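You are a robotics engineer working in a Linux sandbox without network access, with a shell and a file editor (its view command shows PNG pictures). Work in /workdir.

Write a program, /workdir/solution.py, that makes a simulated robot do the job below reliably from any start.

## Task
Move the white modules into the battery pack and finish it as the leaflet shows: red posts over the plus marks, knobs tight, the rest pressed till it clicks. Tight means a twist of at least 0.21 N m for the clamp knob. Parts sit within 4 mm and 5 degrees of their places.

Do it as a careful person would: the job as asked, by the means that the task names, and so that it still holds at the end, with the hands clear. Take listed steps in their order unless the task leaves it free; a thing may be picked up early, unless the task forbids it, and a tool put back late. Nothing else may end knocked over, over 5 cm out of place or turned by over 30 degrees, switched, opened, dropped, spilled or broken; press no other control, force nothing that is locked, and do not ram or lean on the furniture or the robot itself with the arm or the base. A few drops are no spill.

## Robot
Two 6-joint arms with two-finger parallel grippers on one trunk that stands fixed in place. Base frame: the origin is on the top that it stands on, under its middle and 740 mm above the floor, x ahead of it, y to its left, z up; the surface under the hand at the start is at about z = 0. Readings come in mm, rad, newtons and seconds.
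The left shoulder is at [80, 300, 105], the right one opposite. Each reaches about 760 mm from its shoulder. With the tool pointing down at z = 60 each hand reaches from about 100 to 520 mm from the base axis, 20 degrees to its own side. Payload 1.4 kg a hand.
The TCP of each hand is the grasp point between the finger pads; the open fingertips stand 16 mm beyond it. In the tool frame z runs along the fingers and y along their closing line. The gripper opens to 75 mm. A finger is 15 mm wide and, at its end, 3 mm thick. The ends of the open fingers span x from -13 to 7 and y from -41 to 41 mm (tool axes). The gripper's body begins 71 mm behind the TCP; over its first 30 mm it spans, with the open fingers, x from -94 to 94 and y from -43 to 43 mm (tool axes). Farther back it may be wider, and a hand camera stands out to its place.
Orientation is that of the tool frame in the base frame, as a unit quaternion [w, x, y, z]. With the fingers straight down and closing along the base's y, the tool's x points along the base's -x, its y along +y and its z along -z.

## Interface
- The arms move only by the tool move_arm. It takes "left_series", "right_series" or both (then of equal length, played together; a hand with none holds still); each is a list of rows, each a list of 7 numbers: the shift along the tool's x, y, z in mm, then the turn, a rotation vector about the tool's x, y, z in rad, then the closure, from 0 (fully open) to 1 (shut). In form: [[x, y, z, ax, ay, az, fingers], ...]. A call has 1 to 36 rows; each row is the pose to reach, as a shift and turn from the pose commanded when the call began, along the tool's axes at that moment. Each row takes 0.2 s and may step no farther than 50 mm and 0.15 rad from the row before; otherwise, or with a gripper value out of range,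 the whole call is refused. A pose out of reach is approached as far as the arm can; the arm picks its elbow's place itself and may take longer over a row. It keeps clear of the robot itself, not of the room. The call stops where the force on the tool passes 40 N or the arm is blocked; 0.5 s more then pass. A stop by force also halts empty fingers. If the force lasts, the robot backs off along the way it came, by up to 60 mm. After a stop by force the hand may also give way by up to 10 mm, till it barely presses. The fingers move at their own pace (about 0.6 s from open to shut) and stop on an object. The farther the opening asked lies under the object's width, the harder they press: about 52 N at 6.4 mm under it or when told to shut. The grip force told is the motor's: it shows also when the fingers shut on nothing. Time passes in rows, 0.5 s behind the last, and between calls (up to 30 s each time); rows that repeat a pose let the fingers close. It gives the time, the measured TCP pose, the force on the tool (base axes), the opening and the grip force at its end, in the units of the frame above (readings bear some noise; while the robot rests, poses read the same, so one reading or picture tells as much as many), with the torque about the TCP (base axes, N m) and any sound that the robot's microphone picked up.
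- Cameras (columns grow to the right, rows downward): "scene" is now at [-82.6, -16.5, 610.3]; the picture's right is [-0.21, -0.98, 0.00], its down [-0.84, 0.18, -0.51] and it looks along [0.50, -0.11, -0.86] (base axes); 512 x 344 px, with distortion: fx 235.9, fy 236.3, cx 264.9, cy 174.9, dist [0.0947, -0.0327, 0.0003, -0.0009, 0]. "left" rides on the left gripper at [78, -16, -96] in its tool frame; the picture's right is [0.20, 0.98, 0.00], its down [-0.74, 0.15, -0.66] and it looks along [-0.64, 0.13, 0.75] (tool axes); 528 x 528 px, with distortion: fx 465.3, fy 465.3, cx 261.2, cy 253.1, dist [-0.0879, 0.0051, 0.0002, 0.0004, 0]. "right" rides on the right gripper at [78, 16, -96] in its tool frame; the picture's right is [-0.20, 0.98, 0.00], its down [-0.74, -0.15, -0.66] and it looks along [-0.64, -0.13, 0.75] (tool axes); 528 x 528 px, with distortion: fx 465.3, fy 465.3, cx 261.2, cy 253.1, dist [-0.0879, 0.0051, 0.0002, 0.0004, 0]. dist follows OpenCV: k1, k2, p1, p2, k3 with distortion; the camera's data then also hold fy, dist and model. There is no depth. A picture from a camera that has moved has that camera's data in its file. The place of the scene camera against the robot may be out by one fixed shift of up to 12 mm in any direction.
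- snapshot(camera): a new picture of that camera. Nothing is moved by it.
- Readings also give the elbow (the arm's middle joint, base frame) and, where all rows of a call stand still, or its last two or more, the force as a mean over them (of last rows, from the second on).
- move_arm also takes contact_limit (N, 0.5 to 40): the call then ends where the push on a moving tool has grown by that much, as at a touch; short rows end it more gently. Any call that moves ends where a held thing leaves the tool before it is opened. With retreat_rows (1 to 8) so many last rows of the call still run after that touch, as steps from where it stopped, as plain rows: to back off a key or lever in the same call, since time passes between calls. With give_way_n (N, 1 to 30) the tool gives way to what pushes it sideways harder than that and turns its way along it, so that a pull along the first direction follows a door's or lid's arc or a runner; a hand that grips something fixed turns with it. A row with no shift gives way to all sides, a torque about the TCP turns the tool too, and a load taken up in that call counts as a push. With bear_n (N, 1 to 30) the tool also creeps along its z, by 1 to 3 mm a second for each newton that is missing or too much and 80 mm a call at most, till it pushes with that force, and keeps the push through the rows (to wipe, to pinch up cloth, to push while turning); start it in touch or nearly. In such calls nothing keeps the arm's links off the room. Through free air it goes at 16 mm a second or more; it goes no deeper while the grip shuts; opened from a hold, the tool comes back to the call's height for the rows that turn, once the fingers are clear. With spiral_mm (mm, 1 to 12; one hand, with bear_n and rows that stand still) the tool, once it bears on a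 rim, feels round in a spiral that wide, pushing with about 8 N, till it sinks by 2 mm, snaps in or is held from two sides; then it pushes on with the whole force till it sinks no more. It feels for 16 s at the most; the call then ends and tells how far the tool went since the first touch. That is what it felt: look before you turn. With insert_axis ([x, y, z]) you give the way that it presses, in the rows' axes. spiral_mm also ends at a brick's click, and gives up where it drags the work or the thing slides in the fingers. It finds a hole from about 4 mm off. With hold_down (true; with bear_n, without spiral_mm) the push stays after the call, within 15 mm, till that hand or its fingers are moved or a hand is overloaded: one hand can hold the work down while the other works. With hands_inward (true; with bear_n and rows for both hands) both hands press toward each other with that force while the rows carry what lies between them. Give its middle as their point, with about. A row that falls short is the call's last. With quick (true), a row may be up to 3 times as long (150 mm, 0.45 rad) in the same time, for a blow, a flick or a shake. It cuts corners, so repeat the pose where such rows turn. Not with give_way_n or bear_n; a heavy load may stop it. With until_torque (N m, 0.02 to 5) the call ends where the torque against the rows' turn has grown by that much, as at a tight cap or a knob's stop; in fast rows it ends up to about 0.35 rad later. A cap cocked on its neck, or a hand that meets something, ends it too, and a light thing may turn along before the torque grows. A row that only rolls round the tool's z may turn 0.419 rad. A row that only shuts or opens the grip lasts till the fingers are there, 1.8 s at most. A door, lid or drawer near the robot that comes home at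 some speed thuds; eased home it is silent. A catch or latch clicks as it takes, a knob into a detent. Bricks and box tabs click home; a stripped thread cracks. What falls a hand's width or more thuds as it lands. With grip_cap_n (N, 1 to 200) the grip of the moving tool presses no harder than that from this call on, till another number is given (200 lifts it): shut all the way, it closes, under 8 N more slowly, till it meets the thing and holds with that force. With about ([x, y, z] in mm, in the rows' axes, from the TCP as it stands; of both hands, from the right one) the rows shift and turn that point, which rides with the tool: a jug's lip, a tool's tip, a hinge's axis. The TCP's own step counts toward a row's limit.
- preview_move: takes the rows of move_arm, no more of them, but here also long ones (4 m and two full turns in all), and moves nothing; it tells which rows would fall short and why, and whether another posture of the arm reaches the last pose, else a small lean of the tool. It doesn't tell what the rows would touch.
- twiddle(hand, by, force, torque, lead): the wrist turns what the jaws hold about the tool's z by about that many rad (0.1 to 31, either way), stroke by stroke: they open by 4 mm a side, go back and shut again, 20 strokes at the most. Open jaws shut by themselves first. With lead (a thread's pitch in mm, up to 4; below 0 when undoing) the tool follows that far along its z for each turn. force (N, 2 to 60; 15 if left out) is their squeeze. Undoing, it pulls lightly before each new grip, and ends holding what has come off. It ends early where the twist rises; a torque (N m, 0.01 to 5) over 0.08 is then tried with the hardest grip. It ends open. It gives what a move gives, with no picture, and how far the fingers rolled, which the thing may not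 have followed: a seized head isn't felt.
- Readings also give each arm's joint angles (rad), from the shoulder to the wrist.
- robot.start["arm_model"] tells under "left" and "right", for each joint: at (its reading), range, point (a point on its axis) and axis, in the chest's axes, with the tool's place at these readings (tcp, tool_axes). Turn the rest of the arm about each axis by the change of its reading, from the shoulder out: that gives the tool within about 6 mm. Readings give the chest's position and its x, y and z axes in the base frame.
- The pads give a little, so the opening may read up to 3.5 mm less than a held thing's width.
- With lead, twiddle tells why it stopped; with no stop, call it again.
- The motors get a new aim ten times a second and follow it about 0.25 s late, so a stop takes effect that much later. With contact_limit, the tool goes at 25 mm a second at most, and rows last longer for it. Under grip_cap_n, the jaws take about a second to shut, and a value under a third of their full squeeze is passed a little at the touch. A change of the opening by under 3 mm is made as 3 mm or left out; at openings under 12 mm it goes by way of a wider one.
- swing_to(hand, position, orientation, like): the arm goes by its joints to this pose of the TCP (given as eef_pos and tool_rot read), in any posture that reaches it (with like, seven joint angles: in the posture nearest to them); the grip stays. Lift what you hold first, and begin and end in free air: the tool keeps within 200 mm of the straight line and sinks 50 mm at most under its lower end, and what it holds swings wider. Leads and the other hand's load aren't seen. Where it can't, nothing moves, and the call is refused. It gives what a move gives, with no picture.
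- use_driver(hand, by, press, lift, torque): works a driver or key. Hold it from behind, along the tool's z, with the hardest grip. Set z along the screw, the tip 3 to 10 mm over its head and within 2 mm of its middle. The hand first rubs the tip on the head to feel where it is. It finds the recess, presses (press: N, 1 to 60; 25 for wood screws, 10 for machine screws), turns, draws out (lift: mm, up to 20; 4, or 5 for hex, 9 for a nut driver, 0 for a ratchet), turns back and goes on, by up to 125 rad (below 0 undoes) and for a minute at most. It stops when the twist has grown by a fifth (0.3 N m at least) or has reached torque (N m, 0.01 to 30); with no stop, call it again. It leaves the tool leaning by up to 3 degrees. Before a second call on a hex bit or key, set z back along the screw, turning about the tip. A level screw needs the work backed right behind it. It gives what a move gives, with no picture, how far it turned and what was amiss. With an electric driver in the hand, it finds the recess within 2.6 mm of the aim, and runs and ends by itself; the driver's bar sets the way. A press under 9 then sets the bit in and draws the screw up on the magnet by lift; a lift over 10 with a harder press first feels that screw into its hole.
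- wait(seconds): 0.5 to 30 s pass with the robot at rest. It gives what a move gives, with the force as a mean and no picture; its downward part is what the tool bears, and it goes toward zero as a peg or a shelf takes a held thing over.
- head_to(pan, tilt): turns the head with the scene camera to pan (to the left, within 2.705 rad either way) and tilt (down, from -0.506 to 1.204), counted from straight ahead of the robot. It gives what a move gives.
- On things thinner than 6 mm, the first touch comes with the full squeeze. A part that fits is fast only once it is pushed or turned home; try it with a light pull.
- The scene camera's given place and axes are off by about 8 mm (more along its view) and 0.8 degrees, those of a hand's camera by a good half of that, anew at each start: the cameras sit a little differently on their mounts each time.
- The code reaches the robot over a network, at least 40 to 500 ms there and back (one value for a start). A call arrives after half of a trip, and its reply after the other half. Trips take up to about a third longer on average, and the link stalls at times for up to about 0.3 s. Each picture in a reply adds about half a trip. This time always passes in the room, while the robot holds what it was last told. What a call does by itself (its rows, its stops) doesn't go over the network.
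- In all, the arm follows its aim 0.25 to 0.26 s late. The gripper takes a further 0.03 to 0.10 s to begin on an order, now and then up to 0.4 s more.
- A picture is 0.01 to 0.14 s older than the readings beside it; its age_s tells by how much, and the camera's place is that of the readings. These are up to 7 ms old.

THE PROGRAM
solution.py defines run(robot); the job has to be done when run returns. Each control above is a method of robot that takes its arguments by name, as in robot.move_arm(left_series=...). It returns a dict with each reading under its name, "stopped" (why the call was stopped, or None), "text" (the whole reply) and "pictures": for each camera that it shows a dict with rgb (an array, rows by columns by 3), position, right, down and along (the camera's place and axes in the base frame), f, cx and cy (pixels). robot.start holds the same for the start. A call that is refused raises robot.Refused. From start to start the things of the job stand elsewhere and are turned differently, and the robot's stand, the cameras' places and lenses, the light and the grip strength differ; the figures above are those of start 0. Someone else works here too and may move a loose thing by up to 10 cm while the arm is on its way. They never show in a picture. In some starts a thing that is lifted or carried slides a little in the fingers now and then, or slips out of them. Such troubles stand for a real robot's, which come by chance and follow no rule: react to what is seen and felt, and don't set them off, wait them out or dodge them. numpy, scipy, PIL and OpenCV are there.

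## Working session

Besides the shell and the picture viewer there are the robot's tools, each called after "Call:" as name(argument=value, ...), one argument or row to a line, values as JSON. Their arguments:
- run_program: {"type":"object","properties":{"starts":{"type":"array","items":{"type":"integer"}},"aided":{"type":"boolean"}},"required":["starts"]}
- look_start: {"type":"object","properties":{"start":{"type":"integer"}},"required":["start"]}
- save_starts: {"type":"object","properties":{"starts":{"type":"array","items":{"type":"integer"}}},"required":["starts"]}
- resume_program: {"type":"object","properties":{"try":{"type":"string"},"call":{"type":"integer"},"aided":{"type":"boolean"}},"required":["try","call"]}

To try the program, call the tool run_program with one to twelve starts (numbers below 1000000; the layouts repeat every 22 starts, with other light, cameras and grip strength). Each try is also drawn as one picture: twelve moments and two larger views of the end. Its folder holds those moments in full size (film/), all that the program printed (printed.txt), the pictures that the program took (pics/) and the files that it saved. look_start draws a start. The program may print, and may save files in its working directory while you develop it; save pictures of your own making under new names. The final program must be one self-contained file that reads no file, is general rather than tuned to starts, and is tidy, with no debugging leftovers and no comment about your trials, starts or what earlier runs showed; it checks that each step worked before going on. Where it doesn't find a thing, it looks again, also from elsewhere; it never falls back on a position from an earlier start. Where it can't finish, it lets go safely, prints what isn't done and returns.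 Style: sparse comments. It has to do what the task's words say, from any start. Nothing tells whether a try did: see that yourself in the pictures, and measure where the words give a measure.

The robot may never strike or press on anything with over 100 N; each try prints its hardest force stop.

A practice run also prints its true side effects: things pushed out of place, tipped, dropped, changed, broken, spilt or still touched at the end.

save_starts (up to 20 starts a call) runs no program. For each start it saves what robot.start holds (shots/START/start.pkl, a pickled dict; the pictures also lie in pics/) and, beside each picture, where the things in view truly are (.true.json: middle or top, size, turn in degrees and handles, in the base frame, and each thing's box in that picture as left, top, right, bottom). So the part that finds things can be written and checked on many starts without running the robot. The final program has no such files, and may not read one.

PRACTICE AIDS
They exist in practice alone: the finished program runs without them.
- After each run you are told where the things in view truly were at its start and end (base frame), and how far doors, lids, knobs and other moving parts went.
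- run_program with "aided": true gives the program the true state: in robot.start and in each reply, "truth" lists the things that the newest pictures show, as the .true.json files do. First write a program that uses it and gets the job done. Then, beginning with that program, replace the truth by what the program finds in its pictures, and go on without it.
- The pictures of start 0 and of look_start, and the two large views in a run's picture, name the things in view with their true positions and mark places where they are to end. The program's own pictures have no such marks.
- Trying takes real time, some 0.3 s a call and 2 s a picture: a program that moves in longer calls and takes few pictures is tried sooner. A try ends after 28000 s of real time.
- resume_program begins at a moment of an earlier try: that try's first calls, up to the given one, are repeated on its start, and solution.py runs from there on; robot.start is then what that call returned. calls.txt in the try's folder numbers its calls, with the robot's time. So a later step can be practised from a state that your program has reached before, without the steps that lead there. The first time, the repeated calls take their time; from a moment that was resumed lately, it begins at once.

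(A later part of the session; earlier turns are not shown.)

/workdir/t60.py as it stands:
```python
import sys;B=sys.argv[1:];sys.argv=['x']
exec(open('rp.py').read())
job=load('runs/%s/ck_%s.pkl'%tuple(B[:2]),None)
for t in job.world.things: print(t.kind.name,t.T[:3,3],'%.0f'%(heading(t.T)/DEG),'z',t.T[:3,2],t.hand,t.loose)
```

```bash
cd /workdir; cat src/f_find.py
```

```text
# Finding things in a picture by their colours.

def rests_period(kind, rest):
    return kind.period if abs(rest[2, 2]) > 0.9 else 2 * math.pi


class Finder:
    def __init__(self, world, ground, eye, view):
        self.ground, self.eye, self.view = ground, eye, view
        self.lifts = {FRAME: (14, 0) if world.all(REST) else (14,), SPACER: (6, 0)}
        self.cell = 1 if eye == "scene" else 3
        columns, rows = np.meshgrid(np.arange(0, view.w, self.cell), np.arange(0, view.h, self.cell))
        self.uv = np.stack([columns, rows], -1).astype(np.float32)
        self.rays = view.rays(self.uv).reshape(-1, 3)
        self.camera = world.camera(eye)[0]
        self.near = np.zeros(columns.shape, np.float32)
        self.known = np.full(columns.shape, -1)
        self.cover(world.scene(eye))

    def cover(self, scene):
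        near, colour, which = (v.reshape(self.near.shape) for v in cast(self.rays, self.camera, scene))
        hit = (which >= 0) & (near > self.near)
        self.near[hit], self.known[hit] = near[hit], colour[hit]

    def seeds(self, kind, most):
        """Middles of the patches of a kind's colour that nothing known accounts for."""
        view, level = self.view, apply(kind.rests[0], kind.anchor)[2]
        ground = view.on_level(self.camera, self.uv, level)
        depth = (ground - self.camera[:3, 3]) @ self.camera[:3, 2]
        usable = self.ground.holds(ground) & (depth < (1200 if self.eye == "scene" else 620))
        taken = cv2.dilate((self.known >= 0).astype(np.uint8), np.ones((3, 3), np.uint8)) > 0
        like = (view.like(kind.colour) * view.valid)[::self.cell, ::self.cell] * usable * ~taken
        patch = min(kind.shape.radius * 0.35, 40) if kind not in (CHASSIS, MODULE) else 12
        size = patch * view.f[0] / np.median(depth[usable]) / self.cell if usable.any() else 1
        around = cv2.GaussianBlur(view.like(kind.colour)[::self.cell, ::self.cell].copy(), (0, 0), 3 * max(size, 1))
        like = cv2.GaussianBlur(like, (0, 0), max(size, 1)) - around * (kind.shape.radius < 60)
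        reach = 2 * int(max(size, 1.5)) + 1
        rows, columns = np.nonzero((like >= cv2.dilate(like, np.ones((reach, reach), np.uint8))) & (like > 0.1))
        order = np.argsort(-like[rows, columns])[:most]
        return ground[rows[order], columns[order]]

    def match(self, kind, poses, slide):
        """The best of these poses, each shifted in the picture by up to slide (mm): its score and the pose."""
        view, camera, shape = self.view, self.camera, kind.shape
        into = inv(camera)
        middle = apply(into @ poses[0], shape.middle)
        corners = np.vstack([apply(into @ T, shape.hull) for T in poses])
        if corners[:, 2].min() < 40:
            return -1.0, poses[0]
        uv = view.project(corners)
        step = max(shape.radius * view.f[0] / middle[2] / (30 if shape.radius > 100 else 17), 0.7)
        pad = int(slide * view.f[0] / middle[2] / step) + 1
        low, count = uv.min(0) - (3 + pad) * step, np.minimum(np.ptp(uv, axis=0) / step, 150).astype(int) + 7 + 2 * pad
        grid = low + step * np.stack(np.meshgrid(np.arange(count[0]), np.arange(count[1])), -1)
        hidden = lookup(self.near, grid / self.cell)
        shown = lookup(view.valid, grid) * (hidden < 1 / (middle[2] + 0.2 * shape.radius))
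        table = lookup(view.like("table"), grid)
        inside = {c: shown * ((lookup(view.like(c), grid) if c != ANY else 0.7 - 0.7 * table) * 1.3 - 0.3 - 0.7 * table)
                  for c in np.unique(shape.colours)}
        main = np.bincount(shape.colours, [np.prod(np.sort(np.ptp(s.corners, axis=0))[1:]) for s in shape.solids]).argmax()
        around = shown * (hidden == 0) * (table - (lookup(view.like(main), grid) if main != ANY else 0))
        inner = grid[pad:-pad, pad:-pad]
        rays, best = view.rays(inner).reshape(-1, 3), (-1.0, poses[0])
        for T in poses:
            M = inv(T) @ camera
            near, solid = (v.reshape(inner.shape[:2]) for v in shape.cast(M[:3, 3], rays @ M[:3, :3].T))
            body = near > 0
            ring = (cv2.dilate(body.astype(np.uint8), np.ones((5, 5), np.uint8)) > 0) & ~body
            total, weights = 0.0, 1e-6
            for evidence, mask in [(around, ring)] + [(inside[c], body & (shape.colours[solid] == c)) for c in inside]:
                if mask.any():
                    weight = math.sqrt(mask.sum())
                    total = total + cv2.matchTemplate(evidence.astype(np.float32), mask.astype(np.float32), cv2.TM_CCORR) / weight
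                    weights += weight
            if body.any() and total.max() / weights > best[0]:
                shift = (np.array(np.unravel_index(total.argmax(), total.shape))[::-1] - pad) * step
                centre = apply(T, shape.middle)
                there = view.on_level(camera, view.project(apply(into, centre)) + shift, centre[2])
                best = (float(total.max() / weights), shifted(T, there - centre))
        return best

    def guess(self, kind, seed, rest):
        period = rests_period(kind, rest)
        stride = min(0.3, 14 / kind.shape.radius)
        yaws = np.linspace(0, period, math.ceil(period / stride), endpoint=False)
        anchor, eye = apply(rest, kind.anchor), self.camera[:3, 3]
        seed = eye + (seed - eye) * (anchor[2] - eye[2]) / (seed[2] - eye[2])
        poses = [flat(*seed[:2], yaw) @ pose((-anchor[0], -anchor[1], 0)) @ rest for yaw in yaws]
        score, T = self.match(kind, poses, 20 if kind in (CHASSIS, MODULE) else 0.7 * kind.shape.radius)
        if score > 0.1:
            centre = pose(apply(T, kind.shape.middle) * (1, 1, 0))
            turns = np.linspace(-1, 1, 7) * min(stride, period / 2) if period > 0.1 else [0]
            score, T = self.match(kind, [centre @ flat(0, 0, a) @ inv(centre) @ T for a in turns], 0.12 * kind.shape.radius)
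        return score, T

    def leaflet(self):
        """The leaflet's pose by its lower edge: paper behind it, table before it and beside its ends."""
        def strip(x0, x1, y0, y1):
            return np.array([(x, y, 0) for x in np.linspace(x0, x1, 9) for y in (y0, y1)])

        view, into = self.view, inv(self.camera)
        taken = cv2.dilate((self.known >= 0).astype(np.float32), np.ones((3, 3), np.uint8))
        paper, table = view.like("paper") * view.valid * (1 - taken), np.maximum(view.like("table") * view.valid, 0.7 * taken)
        parts = ((paper, strip(-200, 200, 5, 14)), (table, strip(-200, 200, -14, -7)), (table, strip(224, 250, -4, 12)),
                 (table, strip(-250, -224, -4, 12)), (paper, strip(170, 200, 5, 14)), (paper, strip(-200, -170, 5, 14)),
                 (1 - table, strip(-190, 190, 50, 110)))
        places = np.stack(np.meshgrid(np.arange(330, 740, 4), np.arange(-520, 521, 8), 0), -1).reshape(-1, 1, 3)
        best = (0.0, None)
        for yaw in np.arange(-0.5, 0.51, 0.04) - math.pi / 2:
            score, left = np.ones(len(places)), np.arange(len(places))
            for evidence, points in parts:
                uv = view.project(apply(into, places[left] + points @ rz(yaw).T))
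                score[left] *= 0.15 + 0.85 * lookup(evidence, uv).mean(1)
                left = left[score[left] > max(best[0], 0.02)]
            if len(left):
                k = left[score[left].argmax()]
                best = (float(score[k]), flat(*places[k, 0, :2], yaw))
        return best

    def guesses(self, kind, least, fallen):
        if kind is LEAFLET:
            found = [self.leaflet()] if self.eye == "scene" else []
        else:
            rests = [shifted(rest, (0, 0, lift)) for rest in kind.rests for lift in self.lifts.get(kind, (0,))]
            found = [self.guess(kind, seed, rest) for seed in self.seeds(kind, 6 + kind.count) for rest in rests + kind.falls * fallen]
        return [guess for guess in found if guess[0] > least]


class Glimpse:
    """What a close view shows of a part's colours where nothing known has them."""

    def __init__(self, finder, shape):
        self.view, self.camera, self.near, self.cell, self.shape = finder.view, finder.camera, finder.near.copy(), finder.cell, shape
        self.uv, known = finder.uv.reshape(-1, 2), finder.known.ravel()
        expected = np.where(known >= 0, known, np.where(finder.ground.holds(self.view.on_level(self.camera, self.uv, 0)), TABLE, ANY))
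        usual = np.where(expected == ANY, 0.85, np.maximum(self.view.likes(expected, self.uv), 0.3)).astype(np.float32)
        self.novelty = {c: ((self.view.likes(np.full(len(usual), c), self.uv) - usual) * lookup(self.view.valid, self.uv)).reshape(self.near.shape)
                        for c in np.unique(shape.skin[2])}

    def places(self, rng, R):
        """For each turn, a middle at which some point of the part would lie in line with a new patch of its colour."""
        points, _, colours = self.shape.skin
        weight = np.ravel([cv2.GaussianBlur(e.clip(0), (0, 0), 2) ** 3 + 1e-9 for e in self.novelty.values()]).reshape(len(self.novelty), -1)
        weight = (weight / np.sqrt(weight.sum(1, keepdims=True))).astype(float)
        colour, cell = np.divmod(rng.choice(weight.size, len(R), p=weight.ravel() / weight.sum()), weight.shape[1])
        counts = np.unique(colours, return_counts=True)[1]
        k = np.argsort(colours)[(np.cumsum(counts) - counts)[colour] + rng.integers(0, counts[colour])]
        offsets = np.einsum("nij,nj->ni", R, points[k])
        return self.view.on_level(self.camera, self.uv[cell], rng.uniform(5, 100, (len(R), 1)) + offsets[:, 2:]) - offsets

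    def explained(self, R, centres):
        """For many turns and middles of the part: how much of it would show, weighted by its fit and plain."""
        points, normals, colours = self.shape.skin
        R = (R.transpose(0, 2, 1) @ self.camera[:3, :3]).astype(np.float32)
        Q = points @ R + apply(inv(self.camera), centres).astype(np.float32)[:, None]
        depth, uv = np.maximum(Q[..., 2], 60), self.view.project(Q)
        area = np.maximum(-np.sum(normals @ R * Q, axis=2), 0) / depth * (300 / depth) ** 2
        area *= (lookup(self.near, uv / self.cell) < 1 / (depth - 4)) * lookup(self.view.valid, uv)
        fit = sum(np.sum(area[:, colours == c] * lookup(e, uv[:, colours == c] / self.cell), axis=1) for c, e in self.novelty.items())
        return np.array([fit, area.sum(1)]) / len(points)


def settled(shape, R, centres, relief):
    """Lets a shape sink onto the relief from many turns and middles; gives these as they come to rest."""
    slopes = np.stack(np.meshgrid(*[np.arange(-2, 3, dtype=np.float32)] * 2), -1).reshape(-1, 2)
    for step in (0.2, 0.07, 0.025):
        P = shape.skin[0][:150] @ R.transpose(0, 2, 1).astype(np.float32)
        need = relief(P[..., :2] + centres[:, None, :2]) - P[..., 2]
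        heights = (need[:, None] - step * slopes @ P[..., :2].transpose(0, 2, 1)).max(2)
        a, b = step * slopes[(heights + step * np.abs(slopes).sum(1)).argmin(1)].T
        R = Rotation.from_rotvec(np.column_stack([np.arctan(b), -np.arctan(a), 0 * a])).as_matrix() @ R
    return R, np.column_stack([centres[:, :2], heights.min(1)])


def perches(kind, glimpses, relief, rng):
    """Guesses for a part that has dropped onto other things: poses in which it could rest there, bred by their fit."""
    shape, rests = kind.shape, np.array(kind.rests + kind.falls)[:, :3, :3]
    way = rng.integers(0, len(rests), 12000)
    R = Rotation.from_euler("z", rng.uniform(0, 2 * math.pi, (len(way), 1))).as_matrix() @ rests[way]
    centres = np.vstack([glimpse.places(rng, share) for glimpse, share in zip(glimpses, np.array_split(R, len(glimpses)))])
    for age, scale in enumerate(0.2 * 0.8 ** np.arange(11)):
        if age < 6:
            R, centres = settled(shape, R, centres, relief)
        fit, area = sum(glimpse.explained(R, centres) for glimpse in glimpses)
        order = np.argsort(10 * (centres[:, 2] > 125) - fit)
        best = [order[way[order] == k][:int(2000 * scale) // len(rests)] for k in range(len(rests))]
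        guesses = [(float(fit[k] / max(area[k], 0.5)), pose(centres[k], R[k]) @ pose(-shape.middle)) for k, *_ in best if fit[k] > 0.6 * fit.max()]
        R, centres, way = (np.concatenate([values[np.concatenate(best)]] * 8) for values in (R, centres, way))
        noise = rng.normal(size=(len(way), 6)) * scale * (np.arange(len(way)) >= len(way) // 8)[:, None]
        R, centres = Rotation.from_rotvec(noise[:, 3:] * (age > 4, age > 4, 2)).as_matrix() @ R, centres + shape.radius * noise[:, :3]
    return guesses


class Ground:
    """Where the table has been seen, in cells of 10 mm."""

    def __init__(self):
        self.points = np.stack(np.meshgrid(np.arange(-150, 851, 10.0), np.arange(-950, 951, 10.0), 0.0), -1)[:, :, 0]
        self.table = np.zeros(self.points.shape[:2], bool)
        self.bare, self.outline = self.table.copy(), self.table.astype(np.uint8)

    def under(self, scene):
        mask = np.zeros(self.table.shape, np.uint8)
        for shape, T in scene:
            for solid in shape.solids if shape is TRUNK else [shape]:
                cells = (apply(T, solid.corners) - self.points[0, 0])[:, :2] / 10
                cv2.fillConvexPoly(mask, cv2.convexHull(np.round(cells).astype(np.int32)), 1)
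        return mask

    def note(self, view, camera, scene):
        Q = apply(inv(camera), self.points)
        bare = (Q[..., 2] > 50) & (Q[..., 2] < 1200) & (lookup(view.like("table") * view.valid, view.project(Q)) > 0.6)
        self.bare |= bare
        self.table |= bare | (cv2.dilate(self.under(scene), np.ones((3, 3), np.uint8)) > 0)
        cells = cv2.findNonZero(cv2.morphologyEx(self.table.astype(np.uint8), cv2.MORPH_OPEN, np.ones((5, 5), np.uint8)))
        if cells is not None:
            cv2.fillConvexPoly(self.outline, cv2.convexHull(cells), 1)

    def holds(self, P):
        return lookup(cv2.erode(self.outline, np.ones((3, 3), np.uint8)), (P - self.points[0, 0])[..., :2] / 10) > 0

    def relief(self, scene):
        """A function that gives the height of the scene at places on the table."""
        low, high, far = self.points[0, 0, :2], self.points[-1, -1, :2], 30000.0
        grid = np.stack(np.meshgrid(*(np.arange(a, b, 2.5) for a, b in zip(low, high)), far), -1)[:, :, 0]
        near = cast(grid.reshape(-1, 3) * (1, -1, 1) / far, pose((0, 0, far), rx(math.pi)), scene)[0]
        heights = (far - 1 / near).reshape(grid.shape[:2]).astype(np.float32)
        return lambda P: lookup(heights, (P - low) / 2.5)

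    def near(self, point, reach):
        return np.exp(-np.sum((self.points - point)[..., :2] ** 2, axis=-1) / reach ** 2)

    def room(self, obstacles):
        free = cv2.morphologyEx(self.table.astype(np.uint8), cv2.MORPH_CLOSE, np.ones((2, 2), np.uint8)) & ~self.under(obstacles)
        return 10 * cv2.distanceTransform(free, cv2.DIST_L2, 5)

    def unexplained(self, scene):
        """For each cell, how much table about it has neither been seen bare nor lies by something known."""
        known = cv2.dilate(self.under(scene), np.ones((3, 3), np.uint8))
        open_cells = cv2.erode(self.outline, np.ones((5, 5), np.uint8)) & ~known & ~self.bare
        return cv2.GaussianBlur(open_cells.astype(np.float32), (0, 0), 3)


LARGE = (CHASSIS, FRAME, MODULE, FULL_RACK)
SEARCH_ORDER = ((CHASSIS,), (FRAME, MODULE, FULL_RACK), (LEAFLET,), (LINK, PLUG, MONITOR, KNOB), (STAND,), (SPACER, RED_CAP, BLACK_CAP))


class Eyes:
    def __init__(self, robot, world):
        self.robot, self.world, self.ground = robot, world, Ground()
        self.tables, self.leads = {eye: [] for eye in world.at}, []
        self.last_seen, self.lost, self.glimpses = {}, set(), {}

    def view_of(self, eye, picture):
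        colour, share = table_colour(picture["rgb"])
        if share > 0.12:
            self.tables[eye].append(colour)
        view = View(picture, np.median(self.tables[eye], axis=0) if self.tables[eye] else colour)
        self.world.aim(eye, view)
        return view

    def take(self, eye):
        return self.view_of(eye, self.robot.snapshot(camera=eye)["pictures"][eye])

    def lose(self, thing, fallen=True):
        if thing in self.world.things:
            self.world.remove(thing)
        self.last_seen[thing.kind], self.glimpses[thing.kind] = thing.T[:3, 3], []
        self.lost |= {thing.kind} if fallen else set()
        self.ground.bare &= self.ground.near(thing.T[:3, 3], 170) < 0.37

    def drop_guesses(self):
        """Forgets what rests on the head's camera as it was before the hands' cameras corrected it."""
        self.leads, self.ground.bare[:] = [], False
        for leaflet in self.world.all(LEAFLET):
            self.world.remove(leaflet)

    def lacks(self, kind):
        if kind in (FULL_RACK, SPACER) and bool(self.world.all(RACK)) != (kind is SPACER):
            return False
        return len(self.world.all(kind)) < kind.count

    def missing(self):
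        return [kind for group in SEARCH_ORDER for kind in group if self.lacks(kind)]

    def shown(self, eye, view, thing):
        """The share of a thing that should show in a picture, and how much of that shows bare table instead."""
        camera, T = self.world.camera(eye)[0], self.world.where(thing)
        Q = apply(inv(camera) @ T, thing.shape.hull)
        uv = view.project(Q)
        if Q[:, 2].max() < 30 or np.any(uv.max(0) < 0) or np.any(uv.min(0) > (view.w, view.h)):
            return 0.0, 0.0
        low, high = np.maximum(uv.min(0), -300), np.minimum(uv.max(0), 830)
        uv = np.stack(np.meshgrid(*np.linspace(low, high, 22).T), -1).reshape(-1, 2)
        uv = uv[cast(view.rays(uv), camera, [(thing.shape, T)])[2] == 0]
        if not len(uv):
            return 0.0, 0.0
        free = (cast(view.rays(uv), camera, self.world.scene(eye))[2] == self.world.things.index(thing)) * lookup(view.valid, uv)
        return float(free.mean()), float(free @ lookup(view.like("table"), uv) / (free.sum() + 1))

    def in_range(self, eye, things, farthest):
        camera, order = self.world.camera(eye)[0], []
        for thing in things:
            x, y, z = apply(inv(camera) @ self.world.where(thing), thing.shape.middle)
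            if z < farthest + thing.shape.radius and max(abs(x), abs(y)) < (1.15 if eye == "scene" else 0.6) * z + 1.3 * thing.shape.radius:
                order.append(thing)
        return sorted(order, key=lambda t: KINDS.index(t.kind))

    def track(self, eye, view, things, farthest=520):
        """Fits the things that are in range; gives those that fit."""
        return [t for t in self.in_range(eye, things, farthest) if self.world.fit(eye, view, t)]

    def look(self, eye, view=None):
        """Takes in a picture: known things are fitted, those that have gone are dropped, missing ones are sought."""
        view, world = view or self.take(eye), self.world
        farthest = 520 if eye in HANDS else 1100
        known = [t for t in world.things if t.kind is not LEAFLET and not t.hand]
        fitted = self.track(eye, view, known, farthest)
        for thing in self.in_range(eye, known, farthest):
            if thing in fitted:
                thing.support = min(thing.support + (eye in HANDS), 3)
            elif thing.loose or thing.kind is STAND:
                share, bare = self.shown(eye, view, thing)
                thing.support -= eye in HANDS and share > 0.6
                if share > 0.5 and bare > 0.55:
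                    self.lose(thing)
                elif thing.support < 0:
                    dbg('DISPROVED', thing, thing.T[:3, 3]) #dbg
                    self.lose(thing, fallen=False)
        self.ground.note(view, world.camera(eye)[0], [(t.shape, t.T) for t in world.things if not t.hand])
        fitted += self.discover(eye, view)
        for thing in fitted if eye in HANDS else ():
            if thing.kind is STAND:
                self.orient(eye, view, thing)
        return fitted

    def merit(self, eye, view, thing, T):
        """How well a thing's edges would fit a picture at that pose; nothing is taken in."""
        state, P = self.world.state(), self.world.P.copy()
        thing.T = T
        merit = self.world.fit(eye, view, thing, spread(3, 3), 0.2) or 0.0
        self.world.set_state(state)
        self.world.P = P
        return merit

    def orient(self, eye, view, stand):
        """The stand's ends look much alike, so every close view has a vote on which is which."""
        turned = stand.T @ flat(0, 0, math.pi)
        stand.votes += self.merit(eye, view, stand, stand.T) - self.merit(eye, view, stand, turned)
        if stand.votes < 0:
            dbg('stand votes %.2f' % stand.votes) #dbg
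            stand.T, stand.votes = turned, -stand.votes

    def find_ends(self, eye, view, frame):
        """The frame's long edges fit wherever it lies along them, so its ends are sought by their colour."""
        x, shifts, camera = fan(280, 4), fan(96, 4), self.world.camera(eye)[0]
        Q = apply(inv(camera) @ self.world.where(frame), np.stack(np.meshgrid(x, (-21, 0, 21), 8), -1).reshape(-1, 3))
        uv, others = view.project(Q), [entry for entry in self.world.scene(eye) if entry[0] is not frame.shape]
        steep = -Q @ camera[2, :3] > 0.55 * np.linalg.norm(Q, axis=1)
        free = (cast(view.rays(uv), camera, others)[0] * Q[:, 2] < 1.01) * lookup(view.valid, uv) * (Q[:, 2] > 40) * steep
        brass = (free * lookup(view.like("brass") - np.maximum(view.like("table"), view.like("dark")), uv)).reshape(3, -1)
        off = np.abs(x - shifts[:, None])
        scores = (off < 176) @ (brass[0] + brass[2]) + (np.abs(off - STUD) < 16) @ brass[1] - 0.04 * np.abs(shifts)
        dbg('ends %.0f gain %.1f' % (shifts[scores.argmax()], scores.max() - scores[len(shifts) // 2])) #dbg
        if scores.max() > scores[len(shifts) // 2] + 5:
            frame.T = frame.T @ pose((shifts[scores.argmax()], 0, 0))
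            self.world.loosen(frame.at, spread(5 * np.abs(frame.T[:3, 0]), 0))
            self.world.fit(eye, view, frame)

    def is_upended(self, eye, view, thing):
        """Whether a fallen link or cap has turned out to be the other way up; only the holes in its foot tell."""
        M, circle = inv(self.world.camera(eye)[0]) @ self.world.where(thing), np.array([rz(a)[0] for a in np.arange(12) * math.pi / 6])
        facing = -unit(apply(M, thing.shape.middle)) @ M[:3, 2]
        for x in thing.kind.holes if thing.dropped and abs(facing) > 0.4 else ():
            uv = view.project(apply(M, np.array([2.5 * circle, 7.3 * circle]) + (x, 0, thing.shape.high[2] * (facing > 0))))
            which = cast(view.rays(uv).reshape(-1, 3), self.world.camera(eye)[0], self.world.scene(eye))[2].reshape(2, -1)
            free = (which == self.world.things.index(thing)) & (lookup(view.valid, uv) > 0.99)
            if free.sum(1).min() > 7:
                light, sat = ([np.median(ring[used]) for ring, used in zip(lookup(image, uv), free)] for image in (view.light, view.sat))
                hollow = light[0] < light[1] - 0.12 and sat[0] > 0.4 * sat[1] - 0.1
                thing.votes += abs(facing) * (1 if hollow == (facing < 0) else -1)
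                dbg('holes facing %.2f light %.2f %.2f sat %.2f %.2f votes %.2f' % (facing, *light, *sat, thing.votes)) #dbg
        upended = thing.votes < 0
        if upended:
            thing.T, thing.votes, thing.fallen = thing.T @ pose(2 * thing.shape.middle, rx(math.pi)), -thing.votes, True
        return upended

    def merit_of_guess(self, eye, view, kind, T, doubt):
        thing = self.world.add(kind, T, doubt)
        merit = self.merit(eye, view, thing, T)
        self.world.remove(thing)
        return merit

    def rating(self, eye, view, score, T, kind):
        """How likely a guess is: by its colours, from near by also by its edges, and less so if it has the part fallen over."""
        if eye in HANDS and score > 0.25 and kind.falls:
            score += 1.3 * self.merit_of_guess(eye, view, kind, T, LYING)
        return score - 0.12 * kind.has_fallen(T)

    def discover(self, eye, view):
        finder, found = Finder(self.world, self.ground, eye, view) if self.missing() else None, []
        for group in SEARCH_ORDER:
            guesses = [(*guess, kind) for kind in group if self.lacks(kind) for guess in finder.guesses(kind, 0.15, kind in self.lost)]
            for score, T, kind in sorted(guesses, key=lambda guess: -self.rating(eye, view, *guess)):
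                if self.lacks(kind) and (kind is LEAFLET or self.is_vacant(kind, T)):
                    plain = score > 0.25 if eye in HANDS or kind is LEAFLET else score > 0.42 and kind in LARGE
                    if kind is STAND:
                        plain = plain and score > 0.5 and np.linalg.norm((T - finder.camera)[:3, 3]) < 420
                    new = self.confirm(eye, view, kind, T) if plain else []
                    if new:
                        finder.cover([(thing.shape, thing.T) for thing in new])
                    elif kind is not LEAFLET:
                        self.leads.append((kind, T, score))
                    found += new
        for kind in (kind for kind in self.missing() if kind in self.lost and kind.mass and eye in HANDS):
            found += self.discover_perched(finder, kind)
        return found

    def discover_perched(self, finder, kind):
        glimpses = self.glimpses[kind] = self.glimpses.get(kind, [])[-5:] + [Glimpse(finder, kind.shape)]
        relief = self.ground.relief([(t.shape, t.T) for t in self.world.things if not t.hand] + [(TRUNK, np.eye(4))])
        guesses = [guess for guess in perches(kind, glimpses, relief, self.world.rng) if guess[0] > 0.08]
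        for score, T in sorted(guesses, key=lambda guess: -guess[0] - self.merit_of_guess(finder.eye, finder.view, kind, guess[1], PERCHED))[:1]:
            new = self.confirm(finder.eye, finder.view, kind, T, PERCHED) if score > 0.2 else []
            dbg('perched', kind.name, '%.2f' % score, apply(T, kind.shape.middle), T[2, :3], new) #dbg
            self.leads.append((kind, T, 2 * score))
            return new
        return []

    def is_vacant(self, kind, T, overlap=10.0, without=None):
        others = [(t.shape, t.T) for t in self.world.things if not t.hand and t.kind is not LEAFLET and t is not without]
        centre = apply(T, kind.shape.middle)[None]
        return all(gap_between(kind.shape, T, shape, at, 1) > -overlap and shape.distance(apply(inv(at), centre), 1) > 0
                   for shape, at in others + [(TRUNK, np.eye(4))])

    def confirm(self, eye, view, kind, T, doubt=None):
        """Adds a thing where its edges bear the guess out, with what belongs to it."""
        world = self.world
        thing = world.add(kind, T, doubt if doubt is not None else LYING if kind in (MONITOR, PLUG) or T[2, 2] < 0.9 else ON_TABLE)
        thing.fallen, thing.dropped = kind.has_fallen(T), kind in self.lost
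        if kind is LEAFLET:
            return [thing]
        least = (0.5 if eye in HANDS else 0.35) + 0.03 * thing.fallen
        shows = self.shown(eye, view, thing)[0] > (0.4 if kind in LARGE else 0.6) + 0.15 * thing.fallen
        if not shows or not world.fit(eye, view, thing, spread(3, 3), least) or not self.is_vacant(kind, thing.T, 4.5, thing):
            world.remove(thing)
            return []
        like, tight = world.place(thing), spread((1, 1, 0.1), (0.2, 0.2, 0.7))
        if kind is FULL_RACK:
            spacers = [world.add(SPACER, thing.T @ slot, tight, like) for slot in SLOTS]
            rack = world.add(RACK, thing.T, tight, world.place(thing))
            world.remove(thing)
            return spacers + [rack]
        if kind is FRAME and not world.all(REST):
            return [thing, world.add(REST, shifted(thing.T, (0, 0, -14)), 3 * tight, like)]
        return [thing]
```

```bash
cd /workdir; cat src/c_models.py; cat t89.py t85.py sim.py
```

```text
# The robot. A finger, in the tool's frame: height, least and greatest x, inner and outer face.

FINGER = ((16.0, -5.7, 6.0, 0.0, 2.9), (-11.4, -30.3, 6.2, 0.85, 7.7), (-52.0, -53.5, 6.3, 2.0, 24.5),
          (-71.0, -94.0, 8.0, 2.0, 25.0))
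ARM_BOXES = ([(5, 46, 44, -105, 35)], [(0, 32, 38, -30, 295)], [(-25, 58, 40, -36, 110), (-55, 34, 34, 110, 278)],
             [(0, 38, 38, -30, 105), (-62, 34, 30, 30, 104)], [(0, 36, 36, -30, 30)], [(0, 36, 36, 0, 70)],
             [(0, 98, 66, -125, -66), (-20, 30, 42, -66, 16)])
LINKS, BERTHS = ([Shape([box(x, 0, hx + more, hy + more, z0 - more, z1 + more, "any", edges=False) for x, hx, hy, z0, z1 in boxes])
                  for boxes in ARM_BOXES[:count]] for count, more in ((6, 0), (7, 20)))
TRUNK = Shape([turned(0, 0, ((58, 0), (58, 14)), "any", edges=False), box(0, 0, 36, 36, 0, 40, "any", edges=False),
               Solid([oblong(x - 26, x + 26, -26, 26, z) for x, z in ((0, 0), (-160, 560))], "any", edges=False)] +
              [box(60, y, 40, hy, 0, z, "any", edges=False) for y in (-300, 300) for hy, z in ((104, 5), (40, 60))])
CASING = Shape([box(-45, 0, 57, 54, -110, -65, "any"), box(35, 0, 30, 25, -135, -105, "any"),
                box(0, 0, 22, 40, -26, 2, "any").moved(pose((78, 0, -96), ry(-0.71)))])

# The room that the robot itself keeps clear: balls about the hand (centre, radius), and rods (ends, radius).
FINGER_BALLS = np.array([(2, 2, 10, 8), (3, 10, -27, 9), (-4, 13, -58, 18), (-33, 1, -28, 18), (-74, 6, -64, 27)], float)
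HAND_BALLS = np.array([(-44, -19, -85, 24), (-44, 19, -85, 24), (-19, 0, -77, 45), (-49, 0, -136, 37), (-50, 0, -176, 43),
                       (88, -19, -109, 16), (65, -9, -117, 14)], float)
FIXED_RODS = [((32, 0, 33), (-248, 0, 557), 23), ((0, 0, 0), (-160, 0, 560), 26), ((-14, 0, -39), (1, 0, 29), 51)] + \
    [((64, y - 83, 35), (64, y + 83, 35), 35) for y in (-300, 300)]
SHOULDER_RODS = [((-3, 0, -7), (-3, 0, 37), 46), ((0, 0, 0), (0, 0, UPPER), 31)]
PARKED_RADIUS, WRIST_RADIUS = 60.0, 76.0


def finger_solids(gap, outline=FINGER):
    solids = []
    for s in (-1, 1):
        rings = [oblong(x0, x1, *sorted((s * (gap / 2 + i), s * (gap / 2 + o))), z) for z, x0, x1, i, o in outline]
        solids += [Solid(rings[k:k + 2], "dark", rims=False, ribs=False, edges=k < 2) for k in range(3)]
    return solids


@functools.lru_cache(32)
def fingers_shape(gap):
    """The room that the fingers take up, their hollow backs filled in."""
    return Shape(finger_solids(gap, [(z, min(x0, z - 20) if z < 0 else x0, *rest) for z, x0, *rest in FINGER]))


@functools.lru_cache(8)
def gripper_shape(gap):
    return Shape([box(-42, 0, 54, 75, -100, -63, "dark", edges=False)] + finger_solids(gap))


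# The parts, upright, with the origin in the middle of the foot.

BAY, POST, STUD, FLOOR = 66.0, 43.0, 160.0, 10.0
BOTH = (-1, 1)


def ramp(x0, x1, y0, y1, z0, z1, bevel, inset, colour):
    rings = [oblong(x0, x1, y0, y1, z0), oblong(x0, x1, y0, y1, z1 - bevel),
             oblong(*(np.array([x0, x1, y0, y1]) + bevel * np.array(inset)), z1)]
    return Solid(rings, colour)


def chassis_solids():
    solids = [box(0, -24, 175.6, 89.5, FLOOR - 0.1, FLOOR, "steel"), box(0, -24, 175, 89, 0, FLOOR - 0.2, "any", edges=False)]
    for s in BOTH:
        solids += [ramp(-146.0, 146.0, 58.5, 65.5, FLOOR, 27.5, 2.0, (0, 0, 1, 0), "dark"),
                   ramp(139.7, 146.8, -58.5, 58.5, FLOOR, 38.0, 2.0, (1, 0, 0, 0), "dark"),
                   turned(STUD, 0, ((6, FLOOR), (6, 67)), "shiny"), turned(STUD, 0, ((3, 67), (3, 83), (2, 84)), "shiny")]
        solids += [ramp(k * BAY - 7.25, k * BAY + 7.25, 48.4, 59.0, FLOOR, 28.0, 2.5, (1, -1, 1, 0), "dark") for k in range(-2, 3)]
        solids += [mark((k - 1.5) * BAY, 36, 11, 2.75, FLOOR, "dark" if k % 2 else "red") for k in range(4)]
        solids += [mark((k - 1.5) * BAY, 36, 2.75, 11, FLOOR, "red") for k in (0, 2)]
        if s < 0:
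            for solid in solids[2:]:
                solid.moved(flat(0, 0, math.pi))
    return solids + socket(-75, -94, 25.55, 9.57, 5, FLOOR, 21.2, "dark") + socket(75, -94, 20.55, 12.55, 5, FLOOR, 21.2, "orange")


def module_solids():
    solids = [Solid([oblong(-25 + i, 25 - i, -58 + i, 58 - i, z, 0.8) for z, i in ((0, 1.5), (5, 0.3))], "dark", False, False),
              pillow(0, 0, 25, 58, 4.5, 57, "white", 1.5)]
    for s, colour in ((1, "red"), (-1, "dark")):
        solids += [mark(0, s * 43.3, 21, 11.2, 57, colour), turned(0, s * POST, ((9, 57), (9, 59.5)), colour, n=12),
                   turned(0, s * POST, ((4, 59.5), (4, 70.3), (2.5, 72)), "copper", n=12, rims=False)]
    return solids


def spacer_solids(ribbed=True):
    ribs = [box(0, k * 11.2, 6.7, 2.46, 0, 55.2, "dark", bulk=k % 2 == 0) for k in range(-4, 5) if ribbed]
    return [box(0, 0, 4.55 if ribbed else 6.7, 47.2, 0, 55.2, "dark"), box(0, 0, 6.7, 11, 55.2, 82.1, "dark", 1.5)] + ribs


def frame_solids():
    return [solid for s in BOTH for solid in (box(0, s * 21, 144, 6, 0, 8, "brass"), box(s * 160, 0, 16, 27, 0, 8, "brass"),
                                              dot(s * STUD, 0, 4.1, 8, "any"))]


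def knob_solids():
    return [turned(0, 0, ((7.5, 0), (7.5, 16)), "any"), turned(0, 0, ((15.1, 16), (15.1, 30)), "sky", n=10), dot(0, 0, 3.45, 30, "any")]


def link_solids():
    return [pillow(0, 0, 44, 9.9, 0, 18, "orange", 1.3)] + \
        [dot(s * BAY / 2, 0, r, z, colour) for s in BOTH for r, z, colour in ((6.1, 18, "dark"), (5.4, 0, "any"))]


def cap_solids(colour):
    return [turned(0, 0, ((10, 0), (10, 19), (8, 21)), colour)]


def monitor_solids():
    return [box(0, 0, 20, 4, 0, 11, "dark"), pillow(0, 0, 28.2, 10.9, 9.3, 49.2, "green", 2.2),
            mark(0, 31.2, 23, 8.2, 10.9, "shiny").moved(pose(R=rx(math.pi / 2)))]


def plug_solids():
    return [box(0, 0, 15, 7, 0, 11, "dark"), pillow(0, 0, 21.05, 12.9, 9.4, 27.4, "orange", 2.2), box(0, 0, 12, 5.7, 27, 41, "orange"),
            pillow(0, 0, 24, 8.4, 39.5, 53.7, "orange", 3.5)]


def stand_solids():
    return [box(0, 0, 84.2, 26, 0, 4, "steel")] + socket(-44, 0, 26.5, 10.5, 5, 4, 16, "steel") + \
        socket(44, 0, 21.6, 13.5, 5, 4, 16, "steel")


def rack_solids():
    return [box(0, 0, 105, 40, 0, 6, "steel")] + [box(k * 44 + s * 9.9, 0, 1.7, 30, 6, 21.6, "shiny") for k in range(-2, 3) for s in BOTH]


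def rest_solids():
    return [box(s * 100, 0, 6, 36, 0, 14, "steel") for s in BOTH] + [box(0, 0, 100, 8, 0, 4, "steel")]


def leaflet_solids():
    return [Solid([oblong(-218, 218, -2, 170, 0), oblong(-218, 218, 105, 170, 280)], "any", edges=False)]


def lying(shape, R):
    """The pose in which a shape, turned by R, rests on the table with its middle over the origin."""
    middle = R @ shape.middle
    return pose((-middle[0], -middle[1], -(shape.corners @ R[2]).min()), R)


class Grasp:
    """A pose of the tool in a part's frame. With a skew, the fingers come at entry and turn the part as they shut."""

    def __init__(self, T, width, cost=0.0, skew=0.0, axis=(0, 0, 1), overlap=25.0):
        self.T, self.width, self.cost = T, width, cost
        pads = pose(apply(T, (0, 0, 10)))
        self.entry = pads @ pose(R=rot(skew * np.array(axis))) @ inv(pads) @ T
        self.span = width / math.cos(skew) + overlap * abs(math.tan(skew))


def pinches(point, across, width, leans, toward=(0, 0, -1), cost=0.0):
    """Grasps that close along across, with the ends of the pads on point, coming in along toward, leant by these degrees."""
    grasps = []
    for y in (unit(across), -unit(across)):
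        for lean in leans:
            z = rot(y * lean * DEG) @ toward
            grasps.append(Grasp(pose(point - 10 * z, np.column_stack([np.cross(y, z), y, z])), width, cost))
    return grasps


def fan(most, step):
    return np.arange(-most, most + step / 2, step)


def all_round(z, width, count, first, leans, y=0.0, cost=0.0):
    turns = (first + np.arange(count) / count) * math.pi
    return [g for a in turns for g in pinches((0, y, z), (math.cos(a), math.sin(a), 0), width, leans, cost=cost)]


X, Y, Z = np.eye(3)


def frame_grasps():
    """Those near the middle, from which the camera sees a hole, cost least."""
    grasps = [g for x in fan(66, 22) for a in fan(32, 8) for g in pinches((x, 0, 7.3 + abs(a) / 12), Y, 54, [a], cost=abs(x) / 45)]
    for grasp in grasps:
        holes = apply(inv(grasp.T), [(s * STUD, 0, 8) for s in BOTH]) - (78, 0, -96)
        grasp.cost += 2.5 * (np.min(holes[:, 0] / holes[:, 2]) < -1.65)
    return grasps


def steep(points, across, width, least, most, toward=(0, 0, -1)):
    leans = np.outer(BOTH, np.arange(least, most + 1, 7)).ravel()
    return [g for point in points for g in pinches(point, across, width, leans, toward, 0.5)]


class Kind:
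    def __init__(self, name, solids, count, colour, anchor, period, rests=((0, 0),), mass=0.0, grasps=(), makeshifts=(),
                 falls=(), rightings=(), handles=(), holes=()):
        """colour, anchor: a patch by which it is spotted; period: of its symmetry about z; rests: its turns about x and y;
        makeshifts, handles: grasps that only serve to carry it or to draw it to a better place;
        falls, rightings: its rests and grasps once it has fallen over; holes: where along x its foot takes a post."""
        self.name, self.shape, self.count, self.mass = name, Shape(solids), count, mass
        self.colour, self.anchor, self.period, self.holes = colour, np.array(anchor, float), period * DEG, holes
        self.rests, self.falls = ([lying(self.shape, rx(a * DEG) @ ry(b * DEG)) for a, b in group] for group in (rests, falls))
        self.grasps, self.makeshifts, self.rightings, self.handles = (
            [g for g in group if gap_between(fingers_shape(round(g.width) + 2), g.T, self.shape, np.eye(4), 1) > -0.4]
            for group in (grasps, makeshifts, rightings, handles))

    def has_fallen(self, T):
        return all(T[2, :3] @ rest[2, :3] < 0.95 for rest in self.rests)


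CHASSIS = Kind("chassis", chassis_solids(), 1, "orange", (75, -94, 20), 360)
MODULE = Kind("module", module_solids(), 4, "red", (0, 43, 57), 360, mass=0.42, grasps=pinches((0, 0, 41), X, 50, fan(50, 10)),
              makeshifts=[g for y in fan(40, 20) for g in pinches((0, y, 43), X, 50, fan(60, 10), cost=abs(y) / 30)],
              handles=[g for s in BOTH for g in all_round(68.5, 8, 12, 0, (-56, -48, -40, 40, 48, 56), s * POST, 3.0)],
              falls=((0, 90), (0, -90), (90, 0), (-90, 0)),
              rightings=[g for s in BOTH for y in fan(16, 16) for g in steep([(-10 * s, y, 28.5)], Z, 57, 0, 56, s * X)] +
              steep([(0, y, 40) for y in fan(25, 25)], X, 50, 42, 70))
SPACER = Kind("cooling spacer", spacer_solids(), 5, "dark", (0, 0, 50), 180, mass=0.04,
              grasps=pinches((0, 0, 70), X, 13.4, fan(40, 10)), makeshifts=steep([(0, 0, 70)], X, 13.4, 50, 60),
              falls=((0, 90),), rightings=steep([(3 * s, 0, 70) for s in BOTH], Y, 22, 34, 104))
FRAME = Kind("clamp frame", frame_solids(), 1, "brass", (0, 0, 8), 180, mass=0.15, grasps=frame_grasps())
KNOB = Kind("clamp knob", knob_solids(), 2, "sky", (0, 0, 26), 36, mass=0.02, grasps=all_round(26, 28.7, 5, 0.1, fan(36, 12)),
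            makeshifts=all_round(25, 28.7, 5, 0.1, (-54, -45, 45, 54)),
            falls=((0, 90), (0, 65), (0, 180)), rightings=steep([(0, 0, 23)], Y, 28.7, 41, 174))
LINK = Kind("busbar link", link_solids(), 3, "orange", (0, 0, 14), 180, mass=0.04, grasps=pinches((0, 0, 15), Y, 19.8, fan(40, 10)),
            makeshifts=[g for x in fan(32, 16) for g in pinches((x, 0, 14), Y, 19.8, fan(60, 10), cost=abs(x) / 40)],
            falls=((90, 0), (0, 90), (180, 0)), holes=(-BAY / 2, BAY / 2),
            rightings=[g for s in BOTH for g in steep([(0, -2 * s, 9)], Z, 18, 0, 56, s * Y)] +
            steep([(0, 0, 13)], Y, 19.8, 45, 60) + steep([(0, 0, 5)], Y, 19.8, 0, 56, Z))
CAP_GRASPS = dict(mass=0.01, grasps=all_round(16, 20, 6, 0, fan(36, 12)), makeshifts=all_round(15, 20, 6, 0, (-52, -44, 44, 52)),
                  falls=((0, 90), (0, 180)), holes=(0,),
                  rightings=steep([(2 * s, 0, 14) for s in BOTH], Y, 20, 41, 104) + steep([(0, 0, 7)], Y, 20, 111, 180))
RED_CAP = Kind("red cap", cap_solids("red"), 1, "red", (0, 0, 14), 1, **CAP_GRASPS)
BLACK_CAP = Kind("black cap", cap_solids("dark"), 1, "dark", (0, 0, 12), 1, **CAP_GRASPS)
MONITOR = Kind("cell monitor", monitor_solids(), 1, "green", (0, 0, 30), 360, ((-90, 0), (90, 0), (0, 0)), mass=0.04,
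               grasps=pinches((0, 0, 32), X, 56.4, fan(120, 6)) +
               [g for x in fan(16, 16) for g in pinches((x, 0, 41), Y, 21.8, fan(48, 8), cost=abs(x) / 12)] +
               [g for s in BOTH for g in pinches((21 * s, 0, 34), Y, 21.8, fan(12, 4), ry(38 * DEG * s) @ -Z, 2.5)],
               makeshifts=[g for s in BOTH for z in (20, 41) for g in pinches((0, -4 * s, z), X, 56.4, fan(60, 10), s * Y, 0.5)] +
               [g for s in BOTH for x in fan(12, 12) for g in pinches((x, -s, 24.6), Z, 49.2, fan(60, 10), s * Y, 1.0)],
               falls=((0, 90), (0, -90), (0, 180)),
               rightings=steep([(0, 0, 33)], Y, 21.8, 34, 174) + steep([(0, 0, 32)], X, 56.4, 126, 160))
PLUG = Kind("service plug", plug_solids(), 1, "orange", (0, 0, 30), 180, ((-100, 0), (0, 0)), mass=0.04,
            grasps=pinches((0, 0, 20), X, 42.1, fan(120, 6)) + pinches((0, 0, 46.5), X, 47.5, fan(120, 6), cost=1.5) +
            pinches((0, 0, 46.5), Y, 16.8, fan(50, 10)) +
            [g for s in BOTH for y, z, width, cost in ((6, 22, 42.1, 0.3), (3.5, 46.5, 47.5, 1.0))
             for g in pinches((0, -y * s, z), X, width, fan(12, 2), rx(56 * DEG * s) @ -Z, cost)],
            makeshifts=[g for s in BOTH for g in pinches((0, -2 * s, 26.8), Z, 53.7, fan(60, 10), s * Y, 1.0) +
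                        pinches((0, -3 * s, 19), X, 42.1, fan(70, 7), s * Y, 0.5)],
            falls=((0, 85), (0, 180)),
            rightings=steep([(0, 0, 21)], Y, 25.8, 34, 174) + steep([(0, 0, 20)], X, 42.1, 126, 160))
STAND = Kind("plug stand", stand_solids(), 1, "steel", (0, 0, 4), 360)
RACK = Kind("spacer rack", rack_solids(), 1, "steel", (0, 0, 6), 180)
SLOTS = [pose((k * 44, 0, 6)) for k in range(-2, 3)]
FULL_RACK = Kind("full rack", rack_solids() + [s.moved(T) for T in SLOTS for s in spacer_solids(False)], 1, "dark", (0, 0, 45), 180)
REST = Kind("frame rest", rest_solids(), 1, "steel", (0, 0, 6), 180)
LEAFLET = Kind("leaflet", leaflet_solids(), 1, "white", (0, 0, 0), 360)
KINDS = (CHASSIS, FRAME, MODULE, LINK, PLUG, MONITOR, STAND, KNOB, RED_CAP, FULL_RACK, RACK, SPACER, REST, BLACK_CAP, LEAFLET)
import sys;B=sys.argv[1:];sys.argv=['x']
exec(open('rp.py').read())
job=load('runs/%s/ck_%s.pkl'%tuple(B[:2]),None);kind=globals()[B[2]];P=job.planner;W=job.world
seats=[s for st in job.steps for s in st if s.kind is kind];t=W.all(kind)[0]
old=cheapest;N=[]
def cheapest(*a):
    r=old(*a);N.append(r);return r
t0=time.time();r=job.route(t,seats);print(r and r[0],len(N),time.time()-t0);print([(round(a,1),len(b)) for a,b in N[::max(len(N)//25,1)]],N[-1])
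print(np.array(P.spots(t,32))[:,:2].astype(int).tolist())
im=np.dstack([job.eyes.ground.table*120,job.eyes.ground.under(P.obstacles(without=t))*200,job.eyes.ground.outline*80]).astype(np.uint8)
for p in P.spots(t,32): im[int(p[1]+950)//10,int(p[0]+150)//10]=255
cv2.imwrite('v/m.png',cv2.resize(im.transpose(1,0,2)[::-1,::-1],None,fx=6,fy=6,interpolation=cv2.INTER_NEAREST))
import sys;A=sys.argv[1:];sys.argv=['x']
exec(open('sim.py').read())
for d in A:
    job=load(first_ck(d),Dummy());print(d,simulate(job,True),flush=True)
import sys
ARGS=sys.argv[1:];sys.argv=['x']
exec(open('show.py').read())
def first_ck(d): return min((p for p in glob.glob(d+'/ck_*.pkl') if "end" not in p and not p.endswith("ck_0.pkl")),key=lambda p:int(p.split('_')[-1][:-4]))
HOOK=lambda *a:None
def simulate(job,verbose=False):
    W=job.world;out=[]
    for h in HANDS: W.arms[h].q=PARKED*(SIDE[h],1,1,1,1,1)
    job.steps=leaflet_steps()
    for seats in job.steps:
        kind=seats[0].kind;line=[]
        while True:
            free=[s for s in seats if not s.thing]
            loose=[t for t in W.all(kind) if t.loose]
            if not free or not loose: break
            routes=[(job.route(t,free),t) for t in loose];ok=[(r,t) for r,t in routes if r]
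            if not ok and len(line)<8 and (dr:=job.planner.drag(loose[0])):
                line.append('drag%d/%d'%(angle_between(dr[1].T,dr[1].entry)/DEG,np.linalg.norm(dr[2])));loose[0].T=shifted(loose[0].T,dr[2]);continue
            if not ok:
                for _,t in routes:
                    HOOK(job,t,free)
                    line.append('NONE(%d,%d,%d)'%(*t.T[:2,3],yaw_of(t.T)/DEG));s=free.pop();s.thing=t;t.T=job.seat_pose(s);t.loose=False
                break
            r,t=min(ok,key=lambda o:o[0][0]);txt='%.0f'%r[0]
            for leg in range(6):
                if r is None: txt+='LOST';r=(0,0,0,Stop(lambda:job.seat_pose(free[0]),seat=free[0]))
                else: txt+=('' if r[2] in kind.grasps else '*')+r[1][0].upper()+('%d'%(math.acos(-(t.T@r[2].T)[2,2])/DEG) if verbose else '')
                t.T=r[3].pose()
                if r[3].seat: r[3].seat.thing=t;t.loose=False;break
                txt+='s' if r[3].base else '(%d,%d)'%tuple(t.T[:2,3]) if verbose else 'u' if r[3].cost else 't'
                r=job.route(t,free)
            else: txt+='LOOP';free[0].thing=t;t.T=job.seat_pose(free[0]);t.loose=False
            line.append(txt)
        out.append(kind.name.split()[-1][:4]+' '+' '.join(line))
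    return ' | '.join(out)
DIRS=['runs/039_start110', 'runs/036_start89', 'runs/035_start68', 'runs/034_start47', 'runs/037_start26', 'runs/036_start93', 'runs/036_start94', 'runs/034_start51', 'runs/037_start30', 'runs/034_start53', 'runs/037_start10', 'runs/026_start33', 'runs/026_start34', 'runs/036_start101', 'runs/035_start80', 'runs/036_start103', 'runs/039_start104', 'runs/039_start105', 'runs/039_start106', 'runs/026_start41', 'runs/039_start108', 'runs/039_start109']
if __name__=='__main__' and ARGS:
    part=ARGS[0]
    for k,d in enumerate(DIRS):
        if (part in '01' and k%2==int(part)) or d.split('start')[-1] in ARGS and len(part)>0 and part not in '01':
            job=load(first_ck(d),Dummy());t0=time.time()
            print(d.split('start')[-1],'missing',[k.name for k in job.eyes.missing()],simulate(job,'v' in ARGS),'%.0fs'%(time.time()-t0),flush=True)
```

```bash
cd /workdir; export OMP_NUM_THREADS=1 OPENBLAS_NUM_THREADS=1; cp -r src src_v45; cat t88.py; python t89.py 045_start107 741 MONITOR; python t88.py 045_start107 741 MONITOR 2>&1 | tail -30; python t60.py 045_start107 741
```

```text
import sys;B=sys.argv[1:];sys.argv=['x']
exec(open('rp.py').read())
job=load('runs/%s/ck_%s.pkl'%tuple(B[:2]),None);kind=globals()[B[2]];P=job.planner;W=job.world
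seat=[s for st in job.steps for s in st if s.kind is kind][0];t=W.all(kind)[0]
T0=job.seat_pose(seat);obs=P.obstacles(without=t);rise=P.clear_rise(t,T0);print('rise',rise,T0[:3,3],W.x[W.at['left']][OFFSET]/DEG)
rows=[]
for turn in turns_of(kind):
  for h in HANDS:
    for g in kind.grasps:
        T=T0@flat(0,0,turn)@g.T;lean=math.acos(-T[2,2])
        q,m=W.rough_joints(h,np.array([shifted(T,(0,0,r)) for r in (0,15,rise)]))
        if lean<1.2 and m[0]>0.03: rows.append((h,round(lean/DEG),g.width,apply(g.T,(0,0,10)),m.round(2).tolist(),berth(h,q,g.width+10).round(),round(P.opening(h,T,g.width,obs)[1],1),round(g.cost,1)))
for r in sorted(rows,key=lambda r:-min(r[4][2]*100,r[5][0],r[6]*3))[:16]: print(*r)
None 3 1.6599125862121582
[(inf, 1), (inf, 1), (inf, 1)] (inf, [(0, np.int64(0), np.int64(1))])
[[150, -40], [220, -40], [520, -40], [120, -100], [190, -100], [510, -110], [220, -160], [500, -180], [200, -230], [530, -240], [260, -260], [460, -260], [330, -280], [400, -290], [200, -300], [80, 100], [280, 0], [510, -310], [260, -330], [260, -100], [450, -340], [330, -350], [470, 10], [110, 20], [150, -160], [380, 80], [180, 20], [80, 500], [380, 500], [390, -380], [510, -380], [150, 510]]
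rise 20 [160.27 307.47  11.46] [-0.86  0.1   0.65 -4.4  -0.21 -5.45]
left 30 21.8 [-21.   0.  34.] [0.22, 0.15, 0.13] [12. 12. 12.] 5.5 2.5
left 34 21.8 [-21.   0.  34.] [0.21, 0.14, 0.12] [15. 14. 14.] 5.2 2.5
left 38 21.8 [-21.   0.  34.] [0.2, 0.13, 0.11] [18. 16. 16.] 5.0 2.5
left 32 21.8 [-16.   0.  41.] [0.19, 0.12, 0.09] [11. 12. 12.] 6.4 1.3
left 26 21.8 [-21.   0.  34.] [0.24, 0.16, 0.14] [ 9. 10. 10.] 4.3 2.5
left 42 21.8 [-21.   0.  34.] [0.18, 0.11, 0.09] [20. 18. 18.] 5.0 2.5
left 40 21.8 [ 0.  0. 41.] [0.18, 0.11, 0.08] [8. 8. 8.] 3.6 0.0
left 46 21.8 [-21.   0.  34.] [0.17, 0.1, 0.08] [22. 20. 19.] 5.0 2.5
left 40 21.8 [-16.   0.  41.] [0.16, 0.09, 0.07] [16. 15. 15.] 5.7 1.3
left 16 21.8 [16.  0. 41.] [0.22, 0.15, 0.13] [ 7. 12. 13.] 3.5 1.3
left 48 21.8 [ 0.  0. 41.] [0.16, 0.09, 0.06] [12. 10. 10.] 3.5 0.0
left 50 21.8 [-21.   0.  34.] [0.15, 0.08, 0.06] [25. 21. 20.] 5.0 2.5
left 24 21.8 [-16.   0.  41.] [0.21, 0.14, 0.11] [6. 8. 9.] 1.5 1.3
left 48 21.8 [-16.   0.  41.] [0.13, 0.07, 0.04] [20. 18. 17.] 5.0 1.3
left 16 21.8 [ 0.  0. 41.] [0.21, 0.15, 0.12] [3. 8. 8.] 1.5 0.0
left 16 21.8 [-16.   0.  41.] [0.21, 0.14, 0.12] [2. 3. 4.] 0.6 1.3
chassis [257.6  236.78  -0.19] 21 z [-0.  0.  1.] None False
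cooling spacer [254.56 302.91   8.76] -178 z [-0. -0.  1.] None False
cooling spacer [257.25 236.52   8.92] 50 z [-0. -0.  1.] None False
cooling spacer [263.82 104.96   8.98] 24 z [-0. -0.  1.] None False
cooling spacer [251.48 368.64   8.51] -142 z [-0.  0.  1.] None False
cooling spacer [260.78 170.78   8.83] -73 z [-0. -0.  1.] None False
spacer rack [372.83 -74.78  -0.13] -170 z [-0.  0.  1.] None False
module [253.08 335.8   10.43] -13 z [-0.  0.  1.] None False
clamp frame [258.76 236.81  67.03] 101 z [0. 0. 1.] None False
frame rest [394.75 240.76  -0.34] -109 z [-0.  0.  1.] None False
module [262.8  137.92  10.76] 160 z [-0.  0.  1.] None False
leaflet [470. 288.   0.] 0 z [0. 0. 1.] None False
clamp knob [264.38  77.11  75.54] -38 z [-0. -0.  1.] None False
black cap [210.16 334.34  70.13] -39 z [0. 0. 1.] None False
busbar link [303.42 172.97  70.97] -127 z [ 0. -0.  1.] None False
clamp knob [250.1  397.07  75.31] 39 z [-0. -0.  1.] None False
busbar link [297.28 304.95  70.72] 145 z [0.01 0.   1.  ] None False
busbar link [214.14 234.92  70.7 ] -36 z [0.01 0.01 1.  ] None False
red cap [219.53 136.28  70.58] -166 z [-0.  0.  1.] None False
module [256.73 270.29  10.58] 135 z [-0.  0.  1.] None False
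service plug [299.93 753.59  15.56] -110 z [-0.92  0.34 -0.17] None True
cell monitor [194.1  572.44  10.54] 11 z [-0.18  0.98 -0.01] None True
plug stand [186.86 732.87   0.17] 41 z [-0. -0.  1.] None False
module [259.56 203.7   10.66] -16 z [-0.  0.  1.] None False
```

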